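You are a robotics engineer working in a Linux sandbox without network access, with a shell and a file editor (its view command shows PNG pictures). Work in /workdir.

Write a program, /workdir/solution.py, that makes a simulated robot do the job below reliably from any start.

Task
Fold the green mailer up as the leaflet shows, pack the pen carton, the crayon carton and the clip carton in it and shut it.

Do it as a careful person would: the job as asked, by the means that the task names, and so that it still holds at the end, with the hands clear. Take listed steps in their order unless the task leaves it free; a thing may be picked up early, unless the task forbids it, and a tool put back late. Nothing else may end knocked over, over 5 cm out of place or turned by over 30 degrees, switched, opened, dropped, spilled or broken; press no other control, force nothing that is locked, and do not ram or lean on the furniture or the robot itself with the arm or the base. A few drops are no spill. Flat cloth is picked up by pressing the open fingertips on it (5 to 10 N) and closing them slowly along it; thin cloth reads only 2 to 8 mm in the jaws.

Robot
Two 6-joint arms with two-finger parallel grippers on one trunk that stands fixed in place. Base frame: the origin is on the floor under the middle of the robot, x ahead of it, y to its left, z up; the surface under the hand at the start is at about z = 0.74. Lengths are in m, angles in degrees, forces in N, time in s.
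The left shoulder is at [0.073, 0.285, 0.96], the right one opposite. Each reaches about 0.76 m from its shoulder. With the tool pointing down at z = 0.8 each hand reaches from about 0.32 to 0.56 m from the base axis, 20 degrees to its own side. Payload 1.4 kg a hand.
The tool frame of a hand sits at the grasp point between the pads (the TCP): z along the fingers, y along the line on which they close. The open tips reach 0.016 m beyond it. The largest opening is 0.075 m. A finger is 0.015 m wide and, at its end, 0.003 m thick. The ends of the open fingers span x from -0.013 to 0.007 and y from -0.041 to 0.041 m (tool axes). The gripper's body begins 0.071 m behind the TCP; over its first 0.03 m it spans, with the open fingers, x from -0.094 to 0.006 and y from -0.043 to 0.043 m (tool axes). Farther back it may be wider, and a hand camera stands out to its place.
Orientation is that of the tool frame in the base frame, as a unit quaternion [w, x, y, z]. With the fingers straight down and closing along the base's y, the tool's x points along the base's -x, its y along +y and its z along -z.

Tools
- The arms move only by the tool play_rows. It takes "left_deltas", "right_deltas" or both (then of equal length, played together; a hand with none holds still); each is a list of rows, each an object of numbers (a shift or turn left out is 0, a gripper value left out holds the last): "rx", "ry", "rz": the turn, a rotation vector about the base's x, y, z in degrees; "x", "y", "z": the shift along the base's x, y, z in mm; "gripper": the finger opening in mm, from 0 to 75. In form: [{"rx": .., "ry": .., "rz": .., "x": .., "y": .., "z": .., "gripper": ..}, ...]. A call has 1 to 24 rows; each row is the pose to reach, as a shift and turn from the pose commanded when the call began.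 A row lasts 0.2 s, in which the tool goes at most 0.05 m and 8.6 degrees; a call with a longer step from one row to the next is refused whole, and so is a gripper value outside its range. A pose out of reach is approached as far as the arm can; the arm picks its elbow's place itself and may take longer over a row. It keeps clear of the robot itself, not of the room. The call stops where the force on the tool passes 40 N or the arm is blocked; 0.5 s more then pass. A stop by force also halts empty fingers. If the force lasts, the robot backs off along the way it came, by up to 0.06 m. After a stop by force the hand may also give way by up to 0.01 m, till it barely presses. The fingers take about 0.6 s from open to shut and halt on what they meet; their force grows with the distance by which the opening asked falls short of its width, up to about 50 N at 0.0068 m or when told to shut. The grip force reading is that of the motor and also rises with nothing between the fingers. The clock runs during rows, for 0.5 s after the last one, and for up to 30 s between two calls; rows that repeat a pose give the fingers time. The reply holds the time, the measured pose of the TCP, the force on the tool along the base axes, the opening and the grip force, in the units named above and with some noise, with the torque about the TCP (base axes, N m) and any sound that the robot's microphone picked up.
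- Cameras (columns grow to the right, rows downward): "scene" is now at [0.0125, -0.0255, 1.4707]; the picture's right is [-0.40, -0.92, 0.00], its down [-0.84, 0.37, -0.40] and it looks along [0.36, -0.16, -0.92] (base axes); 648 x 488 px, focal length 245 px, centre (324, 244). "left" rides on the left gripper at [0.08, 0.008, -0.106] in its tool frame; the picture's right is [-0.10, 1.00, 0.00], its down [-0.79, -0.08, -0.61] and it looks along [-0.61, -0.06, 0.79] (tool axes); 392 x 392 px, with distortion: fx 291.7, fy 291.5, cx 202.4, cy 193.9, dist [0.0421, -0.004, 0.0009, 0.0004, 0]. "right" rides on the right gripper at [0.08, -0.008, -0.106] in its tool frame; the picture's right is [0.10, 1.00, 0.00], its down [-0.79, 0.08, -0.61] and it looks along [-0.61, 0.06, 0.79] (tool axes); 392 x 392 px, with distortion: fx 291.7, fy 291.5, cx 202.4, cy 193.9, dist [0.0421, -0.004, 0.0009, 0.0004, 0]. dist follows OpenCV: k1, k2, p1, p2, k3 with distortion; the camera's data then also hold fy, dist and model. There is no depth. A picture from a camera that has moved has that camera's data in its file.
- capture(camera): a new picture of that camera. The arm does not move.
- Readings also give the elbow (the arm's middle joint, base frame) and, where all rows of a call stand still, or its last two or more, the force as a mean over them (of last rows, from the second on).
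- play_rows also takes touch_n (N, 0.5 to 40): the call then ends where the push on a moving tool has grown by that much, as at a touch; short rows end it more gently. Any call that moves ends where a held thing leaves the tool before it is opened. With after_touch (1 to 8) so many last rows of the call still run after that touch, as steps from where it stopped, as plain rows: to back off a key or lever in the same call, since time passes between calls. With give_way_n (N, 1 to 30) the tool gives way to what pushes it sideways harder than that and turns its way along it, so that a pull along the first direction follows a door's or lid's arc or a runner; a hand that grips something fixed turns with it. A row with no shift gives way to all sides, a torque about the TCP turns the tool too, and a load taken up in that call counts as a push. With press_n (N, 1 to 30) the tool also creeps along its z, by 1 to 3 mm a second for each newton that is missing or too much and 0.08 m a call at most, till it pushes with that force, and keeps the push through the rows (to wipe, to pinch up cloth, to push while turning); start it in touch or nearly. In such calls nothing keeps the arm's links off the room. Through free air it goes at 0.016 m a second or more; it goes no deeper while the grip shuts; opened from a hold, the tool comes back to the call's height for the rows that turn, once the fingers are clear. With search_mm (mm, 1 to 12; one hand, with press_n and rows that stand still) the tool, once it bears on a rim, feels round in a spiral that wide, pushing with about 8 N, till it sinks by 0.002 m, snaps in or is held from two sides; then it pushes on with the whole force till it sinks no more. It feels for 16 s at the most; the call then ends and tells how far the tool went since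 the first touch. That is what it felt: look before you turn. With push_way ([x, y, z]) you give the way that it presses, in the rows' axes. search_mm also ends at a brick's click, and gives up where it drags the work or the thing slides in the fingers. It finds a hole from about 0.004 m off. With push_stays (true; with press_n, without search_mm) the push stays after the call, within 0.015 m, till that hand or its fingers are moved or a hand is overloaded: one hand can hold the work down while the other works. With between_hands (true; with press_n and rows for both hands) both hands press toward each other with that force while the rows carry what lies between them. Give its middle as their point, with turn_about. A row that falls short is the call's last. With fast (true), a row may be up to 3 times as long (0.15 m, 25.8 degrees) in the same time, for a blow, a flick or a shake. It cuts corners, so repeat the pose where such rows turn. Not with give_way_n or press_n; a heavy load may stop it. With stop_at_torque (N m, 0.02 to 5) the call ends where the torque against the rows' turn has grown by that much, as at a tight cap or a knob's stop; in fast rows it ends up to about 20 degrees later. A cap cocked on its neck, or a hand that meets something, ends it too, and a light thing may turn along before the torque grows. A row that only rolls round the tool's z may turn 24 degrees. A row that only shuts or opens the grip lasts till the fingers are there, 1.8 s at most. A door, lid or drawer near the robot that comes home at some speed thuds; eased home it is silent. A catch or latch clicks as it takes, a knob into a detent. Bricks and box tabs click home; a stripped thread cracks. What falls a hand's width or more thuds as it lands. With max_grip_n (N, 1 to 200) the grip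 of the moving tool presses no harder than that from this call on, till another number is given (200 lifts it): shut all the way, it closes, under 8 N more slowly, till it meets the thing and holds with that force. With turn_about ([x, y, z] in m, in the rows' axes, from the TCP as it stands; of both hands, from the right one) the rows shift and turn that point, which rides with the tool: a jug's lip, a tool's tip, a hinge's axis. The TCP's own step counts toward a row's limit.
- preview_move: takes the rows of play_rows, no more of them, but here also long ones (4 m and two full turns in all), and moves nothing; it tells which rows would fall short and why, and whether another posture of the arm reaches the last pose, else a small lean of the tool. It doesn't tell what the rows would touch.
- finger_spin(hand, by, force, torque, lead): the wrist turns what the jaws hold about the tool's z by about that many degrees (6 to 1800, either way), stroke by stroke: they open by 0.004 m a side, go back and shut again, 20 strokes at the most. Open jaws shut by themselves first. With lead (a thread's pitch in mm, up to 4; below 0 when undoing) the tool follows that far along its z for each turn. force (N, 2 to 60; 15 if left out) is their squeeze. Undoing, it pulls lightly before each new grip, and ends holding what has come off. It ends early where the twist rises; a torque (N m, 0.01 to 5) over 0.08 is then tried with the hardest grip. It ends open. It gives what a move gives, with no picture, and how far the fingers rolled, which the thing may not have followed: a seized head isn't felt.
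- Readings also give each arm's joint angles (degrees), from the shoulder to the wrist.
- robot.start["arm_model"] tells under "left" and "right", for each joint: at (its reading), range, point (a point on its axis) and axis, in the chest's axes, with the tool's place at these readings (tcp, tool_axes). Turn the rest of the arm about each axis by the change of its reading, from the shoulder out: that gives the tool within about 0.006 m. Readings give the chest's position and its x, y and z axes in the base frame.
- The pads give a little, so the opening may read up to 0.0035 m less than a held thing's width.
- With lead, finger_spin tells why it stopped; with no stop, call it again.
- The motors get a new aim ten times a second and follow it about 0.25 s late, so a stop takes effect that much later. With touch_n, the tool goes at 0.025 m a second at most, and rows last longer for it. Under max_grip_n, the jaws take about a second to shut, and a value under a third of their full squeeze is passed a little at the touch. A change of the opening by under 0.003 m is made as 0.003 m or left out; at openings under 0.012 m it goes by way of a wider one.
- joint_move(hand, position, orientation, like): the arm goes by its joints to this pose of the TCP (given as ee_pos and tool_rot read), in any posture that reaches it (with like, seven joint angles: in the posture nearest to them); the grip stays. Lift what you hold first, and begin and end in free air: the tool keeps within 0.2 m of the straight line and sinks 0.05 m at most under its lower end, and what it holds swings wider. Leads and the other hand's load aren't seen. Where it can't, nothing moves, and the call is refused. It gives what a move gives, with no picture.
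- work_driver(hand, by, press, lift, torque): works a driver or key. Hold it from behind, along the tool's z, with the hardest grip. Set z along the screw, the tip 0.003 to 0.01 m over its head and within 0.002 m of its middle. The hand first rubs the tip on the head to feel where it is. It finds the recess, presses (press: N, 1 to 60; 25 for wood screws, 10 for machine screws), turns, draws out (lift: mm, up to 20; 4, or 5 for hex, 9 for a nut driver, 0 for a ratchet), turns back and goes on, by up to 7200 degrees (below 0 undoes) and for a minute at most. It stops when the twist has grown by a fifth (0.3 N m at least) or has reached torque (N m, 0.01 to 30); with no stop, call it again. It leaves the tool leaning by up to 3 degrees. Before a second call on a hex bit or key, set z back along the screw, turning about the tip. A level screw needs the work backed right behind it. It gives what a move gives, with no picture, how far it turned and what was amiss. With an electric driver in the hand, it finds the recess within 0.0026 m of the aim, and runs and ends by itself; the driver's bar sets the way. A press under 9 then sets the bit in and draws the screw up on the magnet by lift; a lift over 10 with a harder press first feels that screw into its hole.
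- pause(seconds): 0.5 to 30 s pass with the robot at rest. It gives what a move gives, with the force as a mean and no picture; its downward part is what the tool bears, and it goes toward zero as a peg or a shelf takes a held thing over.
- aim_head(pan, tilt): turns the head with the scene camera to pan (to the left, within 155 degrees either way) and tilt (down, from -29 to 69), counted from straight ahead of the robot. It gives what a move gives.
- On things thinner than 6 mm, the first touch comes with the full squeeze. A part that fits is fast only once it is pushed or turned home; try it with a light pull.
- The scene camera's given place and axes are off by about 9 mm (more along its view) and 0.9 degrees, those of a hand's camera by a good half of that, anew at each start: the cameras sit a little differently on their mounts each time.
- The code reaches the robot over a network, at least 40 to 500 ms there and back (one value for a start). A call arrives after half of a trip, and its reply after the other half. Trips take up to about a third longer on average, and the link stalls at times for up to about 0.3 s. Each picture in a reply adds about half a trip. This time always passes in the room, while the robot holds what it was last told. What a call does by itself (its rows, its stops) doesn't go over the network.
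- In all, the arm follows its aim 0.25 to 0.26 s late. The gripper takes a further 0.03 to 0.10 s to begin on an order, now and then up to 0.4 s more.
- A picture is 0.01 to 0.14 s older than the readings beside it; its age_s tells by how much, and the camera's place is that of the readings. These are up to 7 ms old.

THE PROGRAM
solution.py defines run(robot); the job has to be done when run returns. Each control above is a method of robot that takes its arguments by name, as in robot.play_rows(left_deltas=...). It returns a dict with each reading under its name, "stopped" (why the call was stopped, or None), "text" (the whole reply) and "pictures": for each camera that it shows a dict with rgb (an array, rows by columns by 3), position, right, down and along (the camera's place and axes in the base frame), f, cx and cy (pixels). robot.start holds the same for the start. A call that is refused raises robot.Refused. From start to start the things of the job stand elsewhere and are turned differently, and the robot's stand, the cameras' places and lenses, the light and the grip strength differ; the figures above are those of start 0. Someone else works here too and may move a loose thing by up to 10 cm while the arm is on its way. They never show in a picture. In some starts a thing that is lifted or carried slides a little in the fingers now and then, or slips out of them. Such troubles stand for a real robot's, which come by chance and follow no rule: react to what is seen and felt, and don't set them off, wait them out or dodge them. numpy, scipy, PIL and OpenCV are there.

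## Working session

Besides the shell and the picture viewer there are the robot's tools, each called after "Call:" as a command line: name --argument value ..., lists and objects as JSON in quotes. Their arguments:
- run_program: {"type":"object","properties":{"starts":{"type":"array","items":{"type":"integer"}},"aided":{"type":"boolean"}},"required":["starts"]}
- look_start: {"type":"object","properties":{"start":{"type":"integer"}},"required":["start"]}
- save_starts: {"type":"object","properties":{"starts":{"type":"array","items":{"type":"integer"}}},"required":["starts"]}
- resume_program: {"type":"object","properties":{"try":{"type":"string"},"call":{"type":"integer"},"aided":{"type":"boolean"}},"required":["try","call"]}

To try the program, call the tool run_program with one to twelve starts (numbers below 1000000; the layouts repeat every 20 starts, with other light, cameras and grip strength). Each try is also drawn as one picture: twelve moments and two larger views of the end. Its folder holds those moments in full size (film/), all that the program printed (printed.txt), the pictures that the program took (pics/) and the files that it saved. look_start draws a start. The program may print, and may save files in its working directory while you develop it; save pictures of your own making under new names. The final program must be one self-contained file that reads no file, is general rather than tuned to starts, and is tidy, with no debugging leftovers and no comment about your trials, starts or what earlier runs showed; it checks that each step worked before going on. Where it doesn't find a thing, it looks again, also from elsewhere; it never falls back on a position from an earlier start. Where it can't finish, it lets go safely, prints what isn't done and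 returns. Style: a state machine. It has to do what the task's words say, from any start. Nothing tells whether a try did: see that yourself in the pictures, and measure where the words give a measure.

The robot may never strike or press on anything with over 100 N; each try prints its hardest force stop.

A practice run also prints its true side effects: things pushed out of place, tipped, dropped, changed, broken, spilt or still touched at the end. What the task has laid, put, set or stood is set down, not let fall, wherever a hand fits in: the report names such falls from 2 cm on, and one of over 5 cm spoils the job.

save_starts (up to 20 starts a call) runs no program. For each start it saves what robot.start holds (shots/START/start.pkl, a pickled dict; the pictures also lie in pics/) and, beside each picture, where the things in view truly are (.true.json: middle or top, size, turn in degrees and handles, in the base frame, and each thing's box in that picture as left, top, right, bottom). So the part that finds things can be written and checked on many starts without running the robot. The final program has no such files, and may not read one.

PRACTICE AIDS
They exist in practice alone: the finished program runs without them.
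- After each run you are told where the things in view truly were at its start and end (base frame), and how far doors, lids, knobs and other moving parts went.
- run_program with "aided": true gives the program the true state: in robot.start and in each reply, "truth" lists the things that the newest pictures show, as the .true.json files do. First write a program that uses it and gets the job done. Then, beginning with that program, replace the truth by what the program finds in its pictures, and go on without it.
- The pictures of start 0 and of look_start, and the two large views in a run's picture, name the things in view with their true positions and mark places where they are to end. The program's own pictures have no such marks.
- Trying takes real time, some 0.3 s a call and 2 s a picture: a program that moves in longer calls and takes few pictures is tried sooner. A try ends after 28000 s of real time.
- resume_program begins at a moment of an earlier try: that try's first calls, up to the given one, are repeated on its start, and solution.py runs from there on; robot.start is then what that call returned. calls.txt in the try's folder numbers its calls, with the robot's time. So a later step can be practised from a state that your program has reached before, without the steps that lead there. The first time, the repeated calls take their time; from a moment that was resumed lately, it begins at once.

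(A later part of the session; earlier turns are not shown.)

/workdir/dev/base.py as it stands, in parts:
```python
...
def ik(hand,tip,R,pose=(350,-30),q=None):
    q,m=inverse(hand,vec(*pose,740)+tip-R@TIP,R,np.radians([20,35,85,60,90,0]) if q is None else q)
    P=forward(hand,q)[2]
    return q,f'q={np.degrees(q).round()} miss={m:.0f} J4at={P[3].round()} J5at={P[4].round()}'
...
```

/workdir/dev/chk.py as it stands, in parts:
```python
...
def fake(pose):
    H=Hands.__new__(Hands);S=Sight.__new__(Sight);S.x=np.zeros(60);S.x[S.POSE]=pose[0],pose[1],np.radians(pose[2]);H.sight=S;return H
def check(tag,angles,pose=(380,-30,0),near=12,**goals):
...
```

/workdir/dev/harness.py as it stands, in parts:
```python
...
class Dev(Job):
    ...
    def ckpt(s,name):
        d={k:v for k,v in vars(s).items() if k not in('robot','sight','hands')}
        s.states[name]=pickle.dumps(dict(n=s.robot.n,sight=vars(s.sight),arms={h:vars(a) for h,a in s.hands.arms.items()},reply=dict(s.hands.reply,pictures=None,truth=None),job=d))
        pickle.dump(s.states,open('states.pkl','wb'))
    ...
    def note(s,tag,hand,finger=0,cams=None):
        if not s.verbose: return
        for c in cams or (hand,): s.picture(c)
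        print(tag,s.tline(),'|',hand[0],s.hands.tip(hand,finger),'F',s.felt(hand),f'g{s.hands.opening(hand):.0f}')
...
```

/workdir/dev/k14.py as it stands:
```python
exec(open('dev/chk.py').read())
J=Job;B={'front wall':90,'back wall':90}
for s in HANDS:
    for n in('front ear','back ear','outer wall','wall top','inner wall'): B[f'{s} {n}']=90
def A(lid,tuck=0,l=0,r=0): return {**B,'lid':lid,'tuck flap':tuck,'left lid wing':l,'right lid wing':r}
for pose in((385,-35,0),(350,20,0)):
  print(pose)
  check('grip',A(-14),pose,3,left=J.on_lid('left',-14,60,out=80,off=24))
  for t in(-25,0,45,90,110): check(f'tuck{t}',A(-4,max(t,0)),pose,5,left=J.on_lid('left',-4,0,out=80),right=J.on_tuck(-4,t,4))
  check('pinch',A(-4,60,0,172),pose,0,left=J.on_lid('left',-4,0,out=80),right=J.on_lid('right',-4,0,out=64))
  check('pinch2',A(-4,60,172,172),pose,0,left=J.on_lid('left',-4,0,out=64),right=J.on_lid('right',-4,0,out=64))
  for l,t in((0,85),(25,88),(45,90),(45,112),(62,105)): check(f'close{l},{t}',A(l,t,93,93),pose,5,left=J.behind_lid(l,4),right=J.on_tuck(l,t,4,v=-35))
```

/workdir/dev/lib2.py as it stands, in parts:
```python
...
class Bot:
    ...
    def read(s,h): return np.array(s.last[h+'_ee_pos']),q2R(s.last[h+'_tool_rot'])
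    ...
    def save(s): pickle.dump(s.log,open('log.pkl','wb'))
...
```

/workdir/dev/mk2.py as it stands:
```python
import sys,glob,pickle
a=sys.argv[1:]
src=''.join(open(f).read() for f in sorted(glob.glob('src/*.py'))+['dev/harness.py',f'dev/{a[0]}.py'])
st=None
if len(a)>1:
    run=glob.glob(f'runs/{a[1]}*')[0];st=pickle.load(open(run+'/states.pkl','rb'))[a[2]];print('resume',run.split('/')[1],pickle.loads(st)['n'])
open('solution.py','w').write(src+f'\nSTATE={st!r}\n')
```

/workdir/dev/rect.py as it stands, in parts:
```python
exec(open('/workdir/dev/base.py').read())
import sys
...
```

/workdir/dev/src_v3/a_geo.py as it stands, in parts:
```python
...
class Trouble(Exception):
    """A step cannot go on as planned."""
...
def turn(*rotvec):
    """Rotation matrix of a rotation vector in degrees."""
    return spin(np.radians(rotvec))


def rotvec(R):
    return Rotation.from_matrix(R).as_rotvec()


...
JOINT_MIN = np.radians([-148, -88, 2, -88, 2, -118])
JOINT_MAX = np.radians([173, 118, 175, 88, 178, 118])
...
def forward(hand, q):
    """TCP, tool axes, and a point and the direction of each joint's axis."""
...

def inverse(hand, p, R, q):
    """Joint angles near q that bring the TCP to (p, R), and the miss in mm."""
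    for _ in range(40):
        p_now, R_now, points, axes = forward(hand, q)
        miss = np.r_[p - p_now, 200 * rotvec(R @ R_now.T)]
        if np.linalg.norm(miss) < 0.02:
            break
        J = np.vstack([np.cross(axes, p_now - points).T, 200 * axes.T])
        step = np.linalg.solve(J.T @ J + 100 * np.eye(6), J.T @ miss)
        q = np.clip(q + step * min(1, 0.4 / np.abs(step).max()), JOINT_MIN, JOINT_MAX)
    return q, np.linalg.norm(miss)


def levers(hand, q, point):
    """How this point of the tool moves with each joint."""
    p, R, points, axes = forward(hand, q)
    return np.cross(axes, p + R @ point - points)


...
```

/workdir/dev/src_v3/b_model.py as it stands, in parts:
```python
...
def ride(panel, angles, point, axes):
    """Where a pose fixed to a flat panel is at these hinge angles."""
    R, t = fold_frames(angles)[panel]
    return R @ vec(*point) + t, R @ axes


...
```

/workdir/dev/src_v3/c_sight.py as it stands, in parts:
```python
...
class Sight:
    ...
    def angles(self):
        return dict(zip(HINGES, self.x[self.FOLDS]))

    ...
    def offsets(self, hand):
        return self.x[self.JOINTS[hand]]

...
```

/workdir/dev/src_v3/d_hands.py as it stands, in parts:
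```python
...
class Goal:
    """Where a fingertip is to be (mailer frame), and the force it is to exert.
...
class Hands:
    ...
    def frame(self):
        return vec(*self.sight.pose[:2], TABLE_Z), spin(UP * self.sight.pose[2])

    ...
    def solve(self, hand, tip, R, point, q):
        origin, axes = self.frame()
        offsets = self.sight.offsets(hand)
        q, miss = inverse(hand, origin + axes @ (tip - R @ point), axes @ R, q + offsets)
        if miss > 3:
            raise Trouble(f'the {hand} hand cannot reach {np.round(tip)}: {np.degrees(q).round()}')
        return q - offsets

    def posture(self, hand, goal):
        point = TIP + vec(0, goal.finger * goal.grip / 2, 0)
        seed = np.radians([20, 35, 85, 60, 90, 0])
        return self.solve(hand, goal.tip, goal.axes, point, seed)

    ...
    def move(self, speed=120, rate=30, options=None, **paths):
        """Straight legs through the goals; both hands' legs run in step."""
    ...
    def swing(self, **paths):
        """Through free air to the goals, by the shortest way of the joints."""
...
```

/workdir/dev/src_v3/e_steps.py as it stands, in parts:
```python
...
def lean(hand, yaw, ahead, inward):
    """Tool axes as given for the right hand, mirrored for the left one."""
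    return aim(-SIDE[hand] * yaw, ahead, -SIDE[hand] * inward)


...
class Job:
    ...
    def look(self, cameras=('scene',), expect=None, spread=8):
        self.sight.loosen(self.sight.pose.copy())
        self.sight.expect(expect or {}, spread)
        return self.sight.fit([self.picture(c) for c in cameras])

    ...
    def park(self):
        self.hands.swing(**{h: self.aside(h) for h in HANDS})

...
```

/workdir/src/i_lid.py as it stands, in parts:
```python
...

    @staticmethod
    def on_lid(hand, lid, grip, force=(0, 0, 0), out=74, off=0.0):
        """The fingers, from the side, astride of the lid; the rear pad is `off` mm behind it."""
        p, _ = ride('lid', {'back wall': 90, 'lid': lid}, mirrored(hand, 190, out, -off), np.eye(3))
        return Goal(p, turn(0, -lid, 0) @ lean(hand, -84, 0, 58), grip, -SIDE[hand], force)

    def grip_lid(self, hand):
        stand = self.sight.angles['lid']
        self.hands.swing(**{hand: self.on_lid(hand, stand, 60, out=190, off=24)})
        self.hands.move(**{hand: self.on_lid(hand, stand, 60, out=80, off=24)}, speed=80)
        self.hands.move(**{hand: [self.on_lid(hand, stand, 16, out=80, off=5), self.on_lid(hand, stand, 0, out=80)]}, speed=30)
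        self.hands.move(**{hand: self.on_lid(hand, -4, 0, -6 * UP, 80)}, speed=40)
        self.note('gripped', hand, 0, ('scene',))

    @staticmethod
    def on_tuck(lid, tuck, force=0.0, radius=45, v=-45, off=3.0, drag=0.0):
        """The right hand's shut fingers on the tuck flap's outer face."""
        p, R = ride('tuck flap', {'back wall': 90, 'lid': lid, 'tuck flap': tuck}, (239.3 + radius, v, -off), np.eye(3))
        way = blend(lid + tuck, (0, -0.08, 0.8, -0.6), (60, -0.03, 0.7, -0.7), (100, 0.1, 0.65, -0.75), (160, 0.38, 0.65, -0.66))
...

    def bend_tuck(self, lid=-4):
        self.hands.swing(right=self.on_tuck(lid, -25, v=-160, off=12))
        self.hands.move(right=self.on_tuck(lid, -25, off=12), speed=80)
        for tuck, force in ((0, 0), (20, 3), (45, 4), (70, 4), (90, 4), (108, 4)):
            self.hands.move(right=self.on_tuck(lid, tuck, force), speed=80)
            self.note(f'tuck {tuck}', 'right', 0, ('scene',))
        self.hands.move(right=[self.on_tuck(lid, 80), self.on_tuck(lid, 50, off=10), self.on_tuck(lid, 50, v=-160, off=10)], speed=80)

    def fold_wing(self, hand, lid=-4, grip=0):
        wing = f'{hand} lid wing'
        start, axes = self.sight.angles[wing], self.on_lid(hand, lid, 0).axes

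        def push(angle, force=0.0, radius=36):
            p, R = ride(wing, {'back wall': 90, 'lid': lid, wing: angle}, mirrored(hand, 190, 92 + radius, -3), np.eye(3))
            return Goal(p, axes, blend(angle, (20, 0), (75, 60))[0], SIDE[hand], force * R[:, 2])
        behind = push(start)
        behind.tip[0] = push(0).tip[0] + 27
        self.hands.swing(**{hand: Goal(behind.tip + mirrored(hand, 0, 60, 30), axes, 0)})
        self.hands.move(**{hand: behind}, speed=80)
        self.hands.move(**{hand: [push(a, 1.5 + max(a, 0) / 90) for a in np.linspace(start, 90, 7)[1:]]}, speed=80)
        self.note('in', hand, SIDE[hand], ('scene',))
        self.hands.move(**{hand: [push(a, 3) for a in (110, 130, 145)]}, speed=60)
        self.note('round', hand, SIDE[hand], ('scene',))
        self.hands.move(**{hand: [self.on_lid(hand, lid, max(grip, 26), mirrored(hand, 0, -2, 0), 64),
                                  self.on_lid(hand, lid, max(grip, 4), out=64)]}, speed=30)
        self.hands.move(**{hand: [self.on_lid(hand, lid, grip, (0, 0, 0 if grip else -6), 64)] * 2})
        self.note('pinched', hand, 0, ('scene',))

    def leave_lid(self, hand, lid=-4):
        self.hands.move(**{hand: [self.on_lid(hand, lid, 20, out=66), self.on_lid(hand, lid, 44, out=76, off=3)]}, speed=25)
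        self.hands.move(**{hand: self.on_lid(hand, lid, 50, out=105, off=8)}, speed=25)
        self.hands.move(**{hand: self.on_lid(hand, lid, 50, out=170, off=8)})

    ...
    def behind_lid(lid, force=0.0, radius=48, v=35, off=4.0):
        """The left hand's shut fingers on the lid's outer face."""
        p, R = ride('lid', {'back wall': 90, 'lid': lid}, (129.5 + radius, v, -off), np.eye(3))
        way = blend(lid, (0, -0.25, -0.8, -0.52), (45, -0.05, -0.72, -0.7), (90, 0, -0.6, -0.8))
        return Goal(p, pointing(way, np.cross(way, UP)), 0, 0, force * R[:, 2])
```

```bash
cd /workdir && python3 - <<'E'
s=open('src/i_lid.py').read()
a=s.index("    def bend_tuck");b=s.index("    def fold_wing")
s=s[:a]+'''    @staticmethod
    def round_tuck(lid, tuck, grip, out=62, off=0.0, force=0.0):
        """The right hand's fingers, from the side, astride of the tuck flap."""
        p, R = ride('tuck flap', {'back wall': 90, 'lid': lid, 'tuck flap': tuck}, (272, -out, -off), np.eye(3))
        return Goal(p, turn(0, -lid - tuck, 0) @ lean('right', -88, 0, 62), grip, 1, force * R[:, 2])

    def bend_tuck(self, lid=-4):
        start = self.sight.angles['tuck flap']
        self.hands.swing(right=self.round_tuck(lid, start, 50, 130, 22))
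        self.hands.move(right=self.round_tuck(lid, start, 50, off=22), speed=80)
        self.hands.move(right=[self.round_tuck(lid, start, 14, off=5), self.round_tuck(lid, start, 0)], speed=30)
        for tuck in (20, 40, 60, 80, 95, 112):
            self.hands.move(right=self.round_tuck(lid, tuck, 0, force=1))
            self.note(f'tuck {tuck}', 'right', 1, ('scene',))
        self.hands.move(right=[self.round_tuck(lid, 90, 0), self.round_tuck(lid, 62, 0), self.round_tuck(lid, 58, 30, off=12),
                               self.round_tuck(lid, 58, 30, 130, 12)], speed=80)

'''+s[b:]
open('src/i_lid.py','w').write(s)
E
cat > dev/k15.py <<'E'
exec(open('dev/k14.py').read().split('for pose')[0])
for pose in((385,-35,0),(365,20,-8),(345,-40,5)):
  print(pose)
  for t in(0,45,80,112): check(f'tuck{t}',A(-4,max(t,0)),pose,0.0,left=J.on_lid('left',-4,0,out=80),right=J.round_tuck(-4,t,0))
  H=fake(pose);print([np.degrees(H.posture('right',J.round_tuck(-4,t,0))).round() for t in(0,60,112)])
E
python3 dev/k15.py
cat > dev/w9.py <<'E'
def job(j):
    j.verbose=True;H=j.hands
    j.grip_lid('left');j.look()
    j.bend_tuck();j.look();j.ckpt('tuck')
    j.fold_wing('right');j.ckpt('rw')
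    H.move(left=[j.on_lid('left',-4,0,out=80),j.on_lid('left',-4,36,out=80,off=15),j.on_lid('left',-4,36,out=185,off=15)],speed=80);j.look()
    j.fold_wing('left',grip=12);j.leave_lid('left');j.look();j.leave_lid('right');j.park();j.look(('scene','left','right'));j.ckpt('wings')
E
python3 dev/mk2.py w9 085 box
```

```text
(385, -35, 0)
tuck0: [l] [r] gap 142/142 (tip-tip)
tuck45: [l] [r] gap 145/145 (tip-tip)
tuck80: [l] [r] gap 142/142 (tip-tip)
tuck112: [l] [r IK 5.]: [  4.  48. 143. -88.  32.  85.]]
resume 085_start8 326Traceback (most recent call last):
  File "/workdir/dev/k15.py", line 5, in <module>
    H=fake(pose);print([np.degrees(H.posture('right',J.round_tuck(-4,t,0))).round() for t in(0,60,112)])
                                   ~~~~~~~~~^^^^^^^^^^^^^^^^^^^^^^^^^^^^^^
  File "<string>", line 617, in posture
  File "<string>", line 611, in solve
Trouble: the right hand cannot reach [ 33. -62. 175.]: [  4.  48. 143. -88.  32.  85.]
```

```bash
cd /workdir && sed -i 's/def bend_tuck(self, lid=-4)/def bend_tuck(self, lid=-12)/; s/for tuck in (20, 40, 60, 80, 95, 112)/for tuck in (20, 40, 60, 80, 100)/; s/self.on_lid(hand, -4, 0, -6 \* UP, 80)/self.on_lid(hand, -12, 0, -6 * UP, 80)/; s/lid=-4/lid=-12/g' src/i_lid.py && sed -i 's/-4,/-12,/g; s/112/100/g' dev/k15.py dev/w9.py && python3 dev/k15.py; python3 dev/mk2.py w9 085 box
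```

```text
(385, -35, 0)
tuck0: [l] [r] gap 142/142 (tip-tip)
tuck45: [l] [r] gap 145/145 (tip-tip)
tuck80: [l] [r] gap 142/142 (tip-tip)
tuck100: [l] [r J4lim3] gap 139/139 (tip-tip)
[array([ 3., 42., 82., 63., 28., 94.]), array([  4.,  21., 129., -22.,  31.,  93.]), array([  4.,  37., 140., -85.,  32.,  88.])]
(365, 20, -8)
tuck0: [l] [r IK 4.]: [ 10.  25. 110.  24.  30. 118.]]
tuck45: [l] [r J6lim4] gap 145/145 (tip-tip)
tuck80: [l] [r] gap 142/142 (tip-tip)
tuck100: [l] [r IK 5.]: [ 16.  34. 151. -88.  52.  89.]]
resume 085_start8 326Traceback (most recent call last):
  File "/workdir/dev/k15.py", line 5, in <module>
    H=fake(pose);print([np.degrees(H.posture('right',J.round_tuck(-12,t,0))).round() for t in(0,60,100)])
                                   ~~~~~~~~~^^^^^^^^^^^^^^^^^^^^^^^^^^^^^^^
  File "<string>", line 617, in posture
  File "<string>", line 611, in solve
Trouble: the right hand cannot reach [ 88. -62. 214.]: [ 10.  25. 110.  24.  30. 118.]
```

Call:
resume_program --try "085_start8" --call 326 --aided true

```text
start 8: the program ran to its end; ended at 484 s after 19 calls; force stops 0; side effects: pen mailer lid is still touched; pen mailer flap is still touched; pen mailer left dust is still touched; picture: runs/086_start8/film.png
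truly, at the start (base frame, m): green mailer middle [0.373, -0.047, 0.741], turned -86.0 degrees; pen carton middle [0.566, 0.187, 0.748], turned -64.0 degrees; green mailer inside top [0.377, -0.047, 0.743], turned -86.0 degrees; crayon carton middle [0.404, 0.281, 0.748], turned -97.0 degrees; clip carton middle [0.422, -0.38, 0.749], turned -116.0 degrees; green mailer right front ear middle [0.291, -0.179, 0.741], turned to -0.0 degrees (shut 90.0, open 0.0); green mailer front wall middle [0.28, -0.054, 0.741], turned to 0.0 degrees (shut 90.0, open 0.0); green mailer right outer wall middle [0.383, -0.187, 0.741], turned to -0.0 degrees (shut 90.0, open 0.0); green mailer right wall top middle [0.386, -0.226, 0.741], turned to 0.0 degrees (shut 90.0, open 0.0); green mailer right inner wall middle [0.389, -0.265, 0.741], turned to 0.0 degrees (shut 90.0, open 0.0); green mailer right back ear middle [0.473, -0.165, 0.741], turned to 0.0 degrees (shut 90.0, open 0.0); green mailer back wall middle [0.466, -0.04, 0.741], turned to -0.0 degrees (shut 90.0, open 0.0); green mailer left front ear middle [0.272, 0.071, 0.741], turned to -0.0 degrees (shut 90.0, open 0.0); green mailer left outer wall middle [0.363, 0.093, 0.741], turned to -0.0 degrees (shut 90.0, open 0.0); green mailer right lid wing middle [0.565, -0.152, 0.741], turned to 0.0 degrees (shut 90.0, open 0.0); green mailer left back ear middle [0.455, 0.085, 0.741], turned to 0.0 degrees (shut 90.0, open 0.0)
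truly, at the end (base frame, m): green mailer middle [0.379, -0.036, 0.742], turned -94.0 degrees; pen carton middle [0.574, 0.1, 0.748], turned -52.0 degrees; green mailer inside top [0.383, -0.037, 0.743], turned -94.0 degrees; crayon carton middle [0.403, 0.281, 0.748], turned -96.0 degrees; green mailer left lid wing middle [0.451, 0.079, 0.868], turned to -1.9 degrees (shut 90.0, open 0.0); green mailer tuck flap middle [0.42, -0.039, 0.936], turned to 74.4 degrees (shut 90.0, open 0.0); green mailer right lid wing middle [0.429, -0.158, 0.869], turned to 16.1 degrees (shut 90.0, open 0.0); green mailer lid middle [0.443, -0.04, 0.869], turned to -7.9 degrees (shut 90.0, open 0.0); green mailer left wall top middle [0.386, 0.064, 0.815], turned to 86.6 degrees (shut 90.0, open 0.0); green mailer left back ear middle [0.417, 0.062, 0.777], turned to 89.7 degrees (shut 90.0, open 0.0); green mailer left inner wall middle [0.386, 0.06, 0.779], turned to 92.8 degrees (shut 90.0, open 0.0); green mailer left outer wall middle [0.386, 0.067, 0.779], turned to 89.6 degrees (shut 90.0, open 0.0); green mailer right wall top middle [0.374, -0.136, 0.815], turned to 88.4 degrees (shut 90.0, open 0.0); green mailer back wall middle [0.436, -0.04, 0.778], turned to 90.5 degrees (shut 90.0, open 0.0); green mailer left front ear middle [0.354, 0.065, 0.777], turned to 89.7 degrees (shut 90.0, open 0.0); green mailer right inner wall middle [0.374, -0.133, 0.779], turned to 91.0 degrees (shut 90.0, open 0.0)
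truly, parts that move: green mailer right front ear turns from 90 (shut) to 0 (open) degrees: -0 at the start, -0 to 89.9 on the way, 89.9 at the end; green mailer front wall turns from 90 (shut) to 0 (open) degrees: 0 at the start, 0 to 89.4 on the way, 89.4 at the end; green mailer right outer wall turns from 90 (shut) to 0 (open) degrees: -0 at the start, -0 to 90.3 on the way, 89.6 at the end; green mailer right wall top turns from 90 (shut) to 0 (open) degrees: 0 at the start, 0 to 90.1 on the way, 88.4 at the end; green mailer right inner wall turns from 90 (shut) to 0 (open) degrees: 0 at the start, 0 to 91 on the way, 91 at the end; green mailer right back ear turns from 90 (shut) to 0 (open) degrees: 0 at the start, 0 to 0 on the way, 0 at the end; green mailer back wall turns from 90 (shut) to 0 (open) degrees: -0 at the start, -0 to 90.6 on the way, 90.5 at the end; green mailer left front ear turns from 90 (shut) to 0 (open) degrees: -0 at the start, -0 to 89.7 on the way, 89.7 at the end
gripped bw=90 fw=89 lbe=90 lfe=90 liw=93 low=90 lwt=87 lid=-8 rlw=16 @377,-37,-5 | l [ 68.8  80.6 133.4] F [-0.  -0.8 -4.9] g2
  look bw=90 fw=89 lbe=90 lfe=90 liw=93 low=90 lwt=87 lid=-8 rlw=16 @377,-37,-5 | est [370.  -24.4  -2.6] 0.86 rfe~85 rbe~85 row~91 rwt~88 riw~91
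tuck 20 bw=91 lbe=90 lfe=90 liw=93 llw=-2 low=90 lwt=87 lid=-9 rlw=16 rwt=88 tf=13 @379,-36,-4 | r [ 69.8 -62.3 213.6] F [ 3.2  3.2 -0.6] g2
tuck 40 bw=90 lbe=90 lfe=90 liw=93 llw=-2 low=90 lwt=87 lid=-8 rlw=16 rwt=88 tf=33 @379,-36,-4 | r [ 58.5 -62.7 211.1] F [ 2.4  3.3 -0.6] g2
tuck 60 bw=90 lbe=90 lfe=90 liw=93 llw=-2 low=90 lwt=87 lid=-8 rlw=16 rwt=88 tf=53 @379,-36,-4 | r [ 49.9 -62.8 204.6] F [ 2.5  3.6 -0.5] g2
tuck 80 bw=90 lbe=90 lfe=90 liw=93 llw=-2 low=90 lwt=87 lid=-8 riw=91 rlw=16 rwt=88 tf=74 @379,-36,-4 | r [ 45.  -63.1 195.2] F [ 2.9  4.1 -0.6] g2
TROUBLE the right hand cannot reach [ 47. -62. 185.]: [  6.  35. 146. -88.  37.  89.]
```

```bash
cd /workdir && python3 - <<'E'
s=open('src/a_geo.py').read()
a=s.index("def inverse");b=s.index("def levers")
s=s[:a]+'''def inverse(hand, p, R, q, point=(0, 0, 0), shift=0.0, margin=0.0):
    """Joint angles near q that bring this point of the tool to p with the tool's axes R.

    Where a joint's range ends, the place comes first. Also gives the misses in mm
    and degrees. `shift` is what the true joint angles exceed the read ones by.
    """
    low, high = JOINT_MIN + margin, JOINT_MAX - margin
    q = np.clip(q, low, high)
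    for lever in (200, 25):
        for _ in range(30):
            p_now, R_now, points, axes = forward(hand, q + shift)
            p_now = p_now + R_now @ point
            miss = np.r_[p - p_now, lever * rotvec(R @ R_now.T)]
            J = np.vstack([np.cross(axes, p_now - points).T, lever * axes.T])
            pull = J.T @ miss
            J[:, ((q <= low) & (pull < 0)) | ((q >= high) & (pull > 0))] = 0
            step = np.linalg.solve(J.T @ J + 100 * np.eye(6), J.T @ miss)
            if np.abs(step).max() < 2e-5:
                break
            q = np.clip(q + step * min(1, 0.4 / np.abs(step).max()), low, high)
        if np.linalg.norm(miss) < 0.5:
            break
    return q, np.linalg.norm(miss[:3]), np.degrees(np.linalg.norm(miss[3:]) / lever)


'''+s[b:]
open('src/a_geo.py','w').write(s)
s=open('src/d_hands.py').read()
a=s.index("        offsets = self.sight.offsets(hand)\n        q, miss");b=s.index("    def posture")
s=s[:a]+'''        q, miss, slant = inverse(hand, origin + axes @ tip, axes @ R, q, point, self.sight.offsets(hand), np.radians(2))
        if miss > 3 or slant > 20:
            raise Trouble(f'the {hand} hand cannot reach {np.round(tip)}: {np.degrees(q).round()}')
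        return q

'''+s[b:]
open('src/d_hands.py','w').write(s)
s=open('dev/base.py').read().replace("q,m=inverse","q,m,_=inverse");open('dev/base.py','w').write(s)
E
sed -i "s/lean('right', -88, 0, 62)/lean('right', -88, 0, 70)/" src/i_lid.py; python3 dev/k15.py; python3 dev/mk2.py w9 085 box
```

```text
(385, -35, 0)
tuck0: [l] [r] gap 141/141 (tip-tip)
tuck45: [l] [r] gap 143/143 (tip-tip)
tuck80: [l] [r] gap 140/140 (tip-tip)
tuck100: [l] [r J4lim7] gap 137/137 (tip-tip)
[array([ 2., 42., 87., 57., 20., 95.]), array([  3.,  27., 125., -25.,  22.,  93.]), array([  3.,  39., 134., -81.,  23.,  88.])]
(365, 20, -8)
tuck0: [l] [r J6lim2] gap 139/139 (tip-tip)
tuck45: [l] [r J6lim2] gap 143/143 (tip-tip)
tuck80: [l] [r] gap 140/140 (tip-tip)
tuck100: [l] [r J4lim2] gap 136/136 (tip-tip)
[array([  9.,  32., 104.,  29.,  22., 116.]), array([ 12.,  22., 140., -51.,  38., 110.]), array([ 13.,  34., 145., -86.,  41.,  87.])]
(345, -40, 5)
tuck0: [l J6lim2] [r] gap 141/141 (tip-tip)
tuck45: [l J6lim2] [r] gap 143/143 (tip-tip)
tuck80: [l J6lim2] [r] gap 140/140 (tip-tip)
tuck100: [l J6lim2] [r J4lim5] gap 137/137 (tip-tip)
[array([ 3., 42., 88., 67., 21., 82.]), array([  3.,  24., 127., -15.,  18.,  83.]), array([  3.,  37., 138., -83.,  18.,  88.])]
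resume 085_start8 326
```

Call:
resume_program --try "085_start8" --call 326 --aided true

```text
start 8: the program ran to its end; ended at 538 s after 55 calls; force stops 0; side effects: none; picture: runs/087_start8/film.png
truly, at the start (base frame, m): green mailer middle [0.373, -0.047, 0.741], turned -86.0 degrees; pen carton middle [0.566, 0.187, 0.748], turned -64.0 degrees; green mailer inside top [0.377, -0.047, 0.743], turned -86.0 degrees; crayon carton middle [0.404, 0.281, 0.748], turned -97.0 degrees; clip carton middle [0.422, -0.38, 0.749], turned -116.0 degrees; green mailer right front ear middle [0.291, -0.179, 0.741], turned to -0.0 degrees (shut 90.0, open 0.0); green mailer front wall middle [0.28, -0.054, 0.741], turned to 0.0 degrees (shut 90.0, open 0.0); green mailer right outer wall middle [0.383, -0.187, 0.741], turned to -0.0 degrees (shut 90.0, open 0.0); green mailer right wall top middle [0.386, -0.226, 0.741], turned to 0.0 degrees (shut 90.0, open 0.0); green mailer right inner wall middle [0.389, -0.265, 0.741], turned to 0.0 degrees (shut 90.0, open 0.0); green mailer right back ear middle [0.473, -0.165, 0.741], turned to 0.0 degrees (shut 90.0, open 0.0); green mailer back wall middle [0.466, -0.04, 0.741], turned to -0.0 degrees (shut 90.0, open 0.0); green mailer left front ear middle [0.272, 0.071, 0.741], turned to -0.0 degrees (shut 90.0, open 0.0); green mailer left outer wall middle [0.363, 0.093, 0.741], turned to -0.0 degrees (shut 90.0, open 0.0); green mailer right lid wing middle [0.565, -0.152, 0.741], turned to 0.0 degrees (shut 90.0, open 0.0); green mailer left back ear middle [0.455, 0.085, 0.741], turned to 0.0 degrees (shut 90.0, open 0.0)
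truly, at the end (base frame, m): green mailer middle [0.341, -0.03, 0.741], turned -100.0 degrees; pen carton middle [0.574, 0.1, 0.748], turned -52.0 degrees; green mailer inside top [0.345, -0.031, 0.743], turned -100.0 degrees; crayon carton middle [0.403, 0.281, 0.748], turned -96.0 degrees; clip carton middle [0.422, -0.38, 0.749], turned -116.0 degrees; green mailer right lid wing middle [0.371, -0.156, 0.869], turned to 6.8 degrees (shut 90.0, open 0.0); green mailer left lid wing middle [0.413, 0.078, 0.869], turned to 1.4 degrees (shut 90.0, open 0.0); green mailer right wall top middle [0.325, -0.129, 0.815], turned to 88.4 degrees (shut 90.0, open 0.0); green mailer left wall top middle [0.358, 0.069, 0.815], turned to 86.6 degrees (shut 90.0, open 0.0); green mailer left front ear middle [0.327, 0.074, 0.777], turned to 89.7 degrees (shut 90.0, open 0.0); green mailer right outer wall middle [0.324, -0.132, 0.778], turned to 89.6 degrees (shut 90.0, open 0.0); green mailer left outer wall middle [0.358, 0.072, 0.778], turned to 89.6 degrees (shut 90.0, open 0.0); green mailer right back ear middle [0.355, -0.134, 0.776], turned to 89.9 degrees (shut 90.0, open 0.0); green mailer right inner wall middle [0.325, -0.125, 0.779], turned to 91.0 degrees (shut 90.0, open 0.0); green mailer left inner wall middle [0.357, 0.065, 0.779], turned to 92.8 degrees (shut 90.0, open 0.0); green mailer left back ear middle [0.388, 0.063, 0.776], turned to 89.7 degrees (shut 90.0, open 0.0)
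truly, parts that move: green mailer right front ear turns from 90 (shut) to 0 (open) degrees: -0 at the start, -0 to 89.9 on the way, 89.9 at the end; green mailer front wall turns from 90 (shut) to 0 (open) degrees: 0 at the start, 0 to 89.4 on the way, 89.4 at the end; green mailer right outer wall turns from 90 (shut) to 0 (open) degrees: -0 at the start, -0 to 89.6 on the way, 89.6 at the end; green mailer right wall top turns from 90 (shut) to 0 (open) degrees: 0 at the start, 0 to 88.5 on the way, 88.4 at the end; green mailer right inner wall turns from 90 (shut) to 0 (open) degrees: 0 at the start, 0 to 91 on the way, 91 at the end; green mailer right back ear turns from 90 (shut) to 0 (open) degrees: 0 at the start, 0 to 89.9 on the way, 89.9 at the end; green mailer back wall turns from 90 (shut) to 0 (open) degrees: -0 at the start, -0 to 90.5 on the way, 90.3 at the end; green mailer left front ear turns from 90 (shut) to 0 (open) degrees: -0 at the start, -0 to 89.7 on the way, 89.7 at the end
gripped bw=90 fw=89 lbe=90 lfe=90 liw=93 low=90 lwt=87 lid=-8 rlw=16 @376,-35,-5 | l [ 68.4  80.9 132.5] F [ 0.1 -0.9 -4.8] g2
  look bw=90 fw=89 lbe=90 lfe=90 liw=93 low=90 lwt=87 lid=-8 rlw=16 @376,-35,-5 | est [368.7 -23.4  -3. ] 0.87 rfe~86 rbe~86 row~90 rwt~88 riw~91
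tuck 20 bw=90 lbe=90 lfe=90 liw=93 low=90 lwt=87 lid=-6 rlw=15 rwt=88 tf=10 @377,-35,-5 tilt1 | r [ 68.4 -61.7 213.5] F [1.6 1.9 0.1] g2
tuck 40 bw=90 lbe=90 lfe=90 liw=93 low=90 lwt=87 lid=10 rlw=8 rwt=88 tf=25 @379,-35,-5 tilt12 | r [ 61.9 -62.2 210.2] F [2.1 2.2 2.6] g2
tuck 60 bw=90 lbe=90 lfe=90 liw=93 llw=-2 low=90 lwt=87 lid=9 rlw=-4 rwt=88 tf=51 @376,-36,-3 tilt13 | r [ 57.3 -62.3 202.5] F [0.6 1.5 1.5] g2
tuck 80 bw=90 lbe=90 lfe=90 liw=93 llw=-2 low=90 lwt=87 lid=6 rlw=-11 rwt=88 tf=72 @376,-36,-3 tilt11 | r [ 50.1 -62.5 194.5] F [-0.5  0.8 -1.3] g2
tuck 100 lbe=90 lfe=90 liw=93 llw=-2 low=90 lwt=87 lid=5 riw=91 rwt=88 tf=92 @375,-36,-3 tilt10 | r [ 47.2 -62.3 184.1] F [-0.   0.8 -1. ] g2
  look bw=90 lbe=90 lfe=90 liw=93 low=90 lwt=87 rlw=4 rwt=88 tf=47 @376,-34,-4 tilt6 | est [374.4 -22.3  -1.9] 0.84 fw~80 rfe~83 rbe~83 row~90 riw~91
in lbe=90 liw=93 llw=3 low=90 lwt=87 lid=-2 rbe=90 rlw=25 row=90 rwt=88 tf=47 @369,-29,-8 tilt4 | r [  41.  -105.2  137. ] F [-0.5  7.6 -0.5] g60
round lbe=90 lfe=90 liw=93 llw=3 low=90 lwt=87 lid=-3 rbe=90 rlw=18 rwt=88 tf=47 @369,-27,-8 tilt3 | r [ 55.7 -67.5 139.3] F [-0.5  2.4  0.2] g60
pinched bw=90 lbe=90 llw=2 lwt=87 lid=-3 rbe=90 riw=91 rlw=7 row=90 rwt=88 tf=47 @371,-29,-7 tilt4 | r [ 66.8 -68.  114.1] F [-0.4 -0.  -1. ] g0
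  look bw=90 lwt=87 rbe=90 rfe=90 riw=91 rlw=7 row=90 rwt=88 tf=47 @376,-27,-10 | est [368.4 -15.5  -7.9] 0.91 fw~79 lfe~86 lbe~88 low~90 liw~93
in bw=90 lbe=90 lwt=87 rbe=90 riw=91 rlw=7 row=90 rwt=88 tf=47 @360,-31,-2 | l [ 31.1  91.3 142. ] F [ 1.3 -1.3  0.2] g60
round bw=90 lbe=90 lwt=87 rbe=90 riw=91 rlw=7 row=90 rwt=88 tf=47 @360,-31,-2 | l [ 54.8  63.5 142.7] F [ 0.  -0.9 -0.2] g60
pinched bw=90 lbe=90 lwt=87 rbe=90 riw=91 rlw=7 row=90 rwt=88 tf=47 @360,-31,-2 | l [ 63.2  61.9 136.8] F [-0.1  0.5  0.3] g12
  look bw=90 lwt=87 rbe=90 rfe=90 riw=91 rlw=7 row=90 rwt=88 tf=47 @358,-30,0 | est [350.5 -17.8   1.6] 0.94 fw~79 lfe~86 lbe~85 low~91 liw~93
  look lbe=90 lfe=90 liw=93 low=90 lwt=87 rbe=90 rfe=90 riw=91 rlw=7 row=90 rwt=88 @341,-30,-10 | est [334.  -19.1  -7.7] 0.87 fw~89 bw~91 lid~3 tf~47
```

```bash
cd /workdir && python3 dev/show.py 087 0:12 300
```

```text
runs/087_start8 12
```

View /workdir/v/a.png

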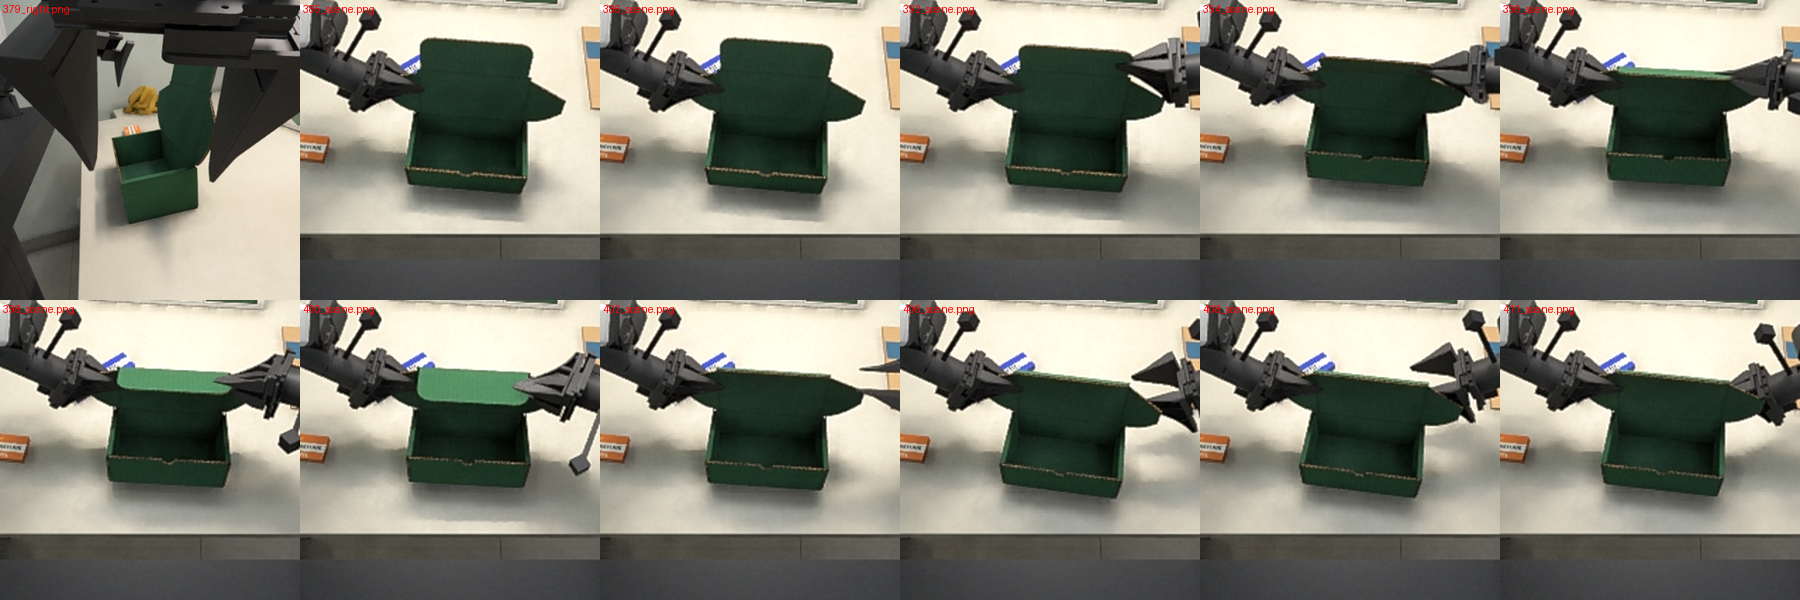

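```bash
cd /workdir && python3 - <<'E'
from PIL import Image
import glob
fs=sorted(glob.glob('runs/087*/pics/39[2468]_scene.png'))+sorted(glob.glob('runs/086*/pics/*_scene.png'))[-4:]
W=Image.new('RGB',(1760,800))
for i,f in enumerate(fs): W.paste(Image.open(f).crop((330,130,484,270)).resize((440,400),Image.LANCZOS),(i%4*440,i//4*400))
W.save('v/a.png')
E
```

```text
(no output)
```

View /workdir/v/a.png

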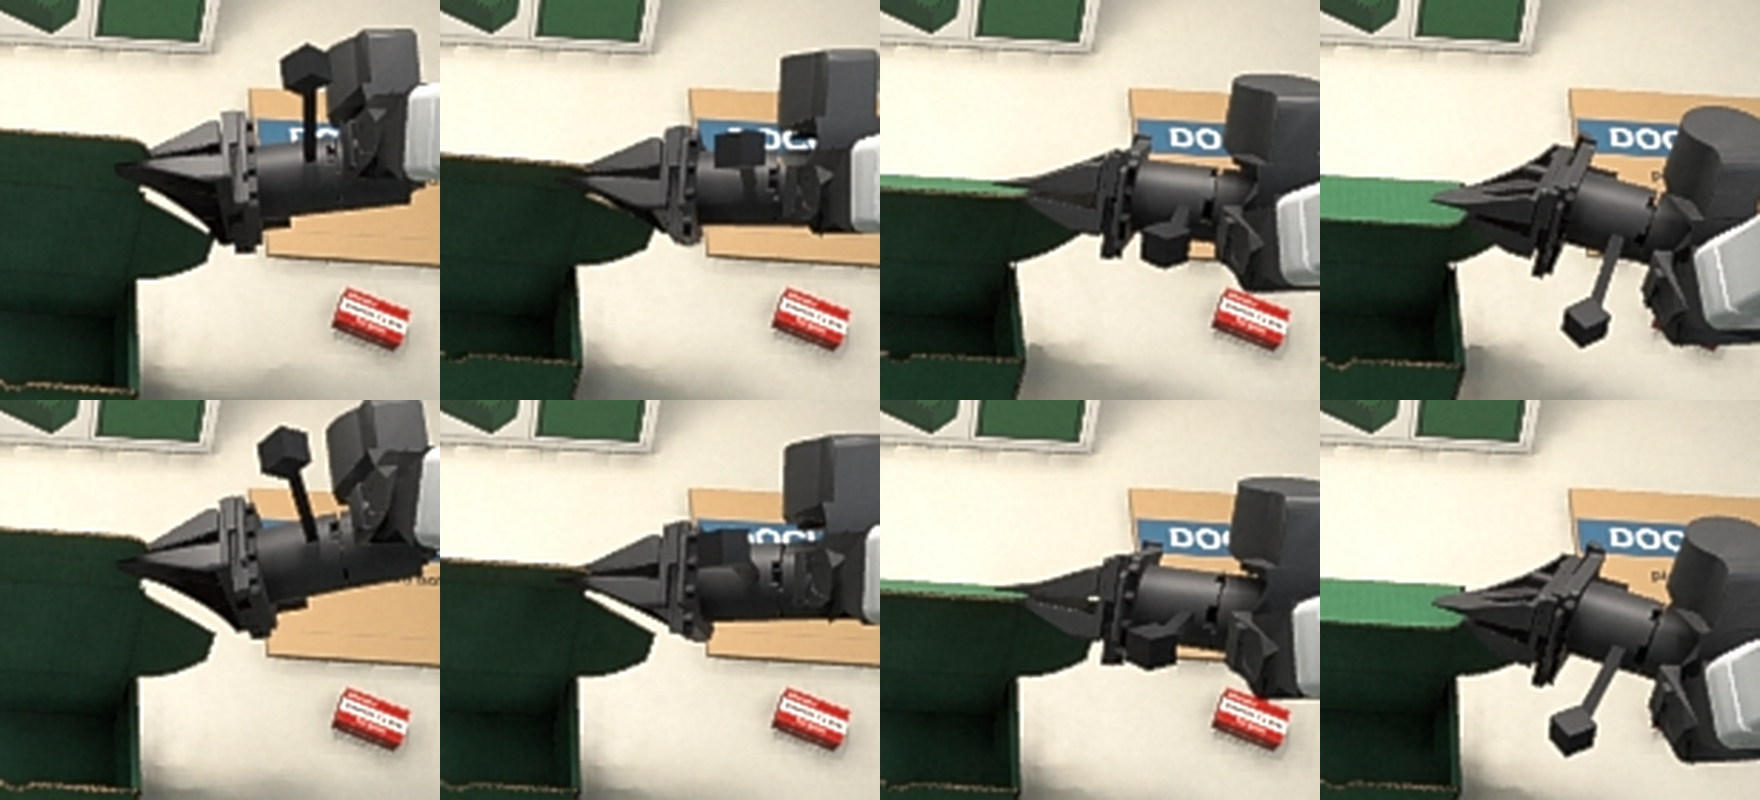

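```bash
cd /workdir && sed -i "s/lean('right', -88, 0, 70)/lean('right', -86, 0, 58)/; s/def round_tuck(lid, tuck, grip, out=62/def round_tuck(lid, tuck, grip, out=65/; s/(272, -out, -off)/(275, -out, -off)/" src/i_lid.py; cat > dev/k15.py <<'E'
exec(open('dev/k14.py').read().split('for pose')[0])
for pose in((385,-35,0),(405,-25,0),(425,-25,0),(405,-25,5),(405,-25,-5)):
  H=fake(pose);out=[]
  for h,g in [('right',J.round_tuck(-12,t,0)) for t in(0,100)]+[('left',J.on_lid('left',-12,0)),('right',J.on_lid('right',-12,0)),('left',J.behind_lid(0))]:
    q=H.posture(h,g);R=H.frame()[1].T@forward(h,q)[1];out.append(f'{np.degrees(q).round().astype(int)[2:]}e{np.degrees(np.linalg.norm(rotvec(R@g.axes.T))):.0f}')
  print(pose,*out)
E
python3 dev/k15.py
```

```text
(385, -35, 0) [78 68 32 92]e0 [144 -86  36  86]e0 [ 94  35  31 106]e0 [90 52 32 87]e0 [54 61 32  3]e0
(405, -25, 0) [70 69 31 94]e0 [139 -84  38  86]e0 [ 86  42  31 102]e0 [83 54 31 90]e0 [39 72 32  0]e0
(425, -25, 0) [60 74 31 93]e0 [134 -80  37  86]e0 [ 78  46  31 102]e0 [75 58 32 89]e0 [13 83 32  1]e2
(405, -25, 5) [55 82 32 86]e0 [133 -80  32  86]e0 [ 98  28  32 111]e0 [70 66 32 82]e0 [58 55 32  8]e0
(405, -25, -5) [ 83  57  31 102]e0 [144 -86  43  86]e1 [73 55 31 94]e0 [95 41 31 98]e0 [14 86 32 -4]e3
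```

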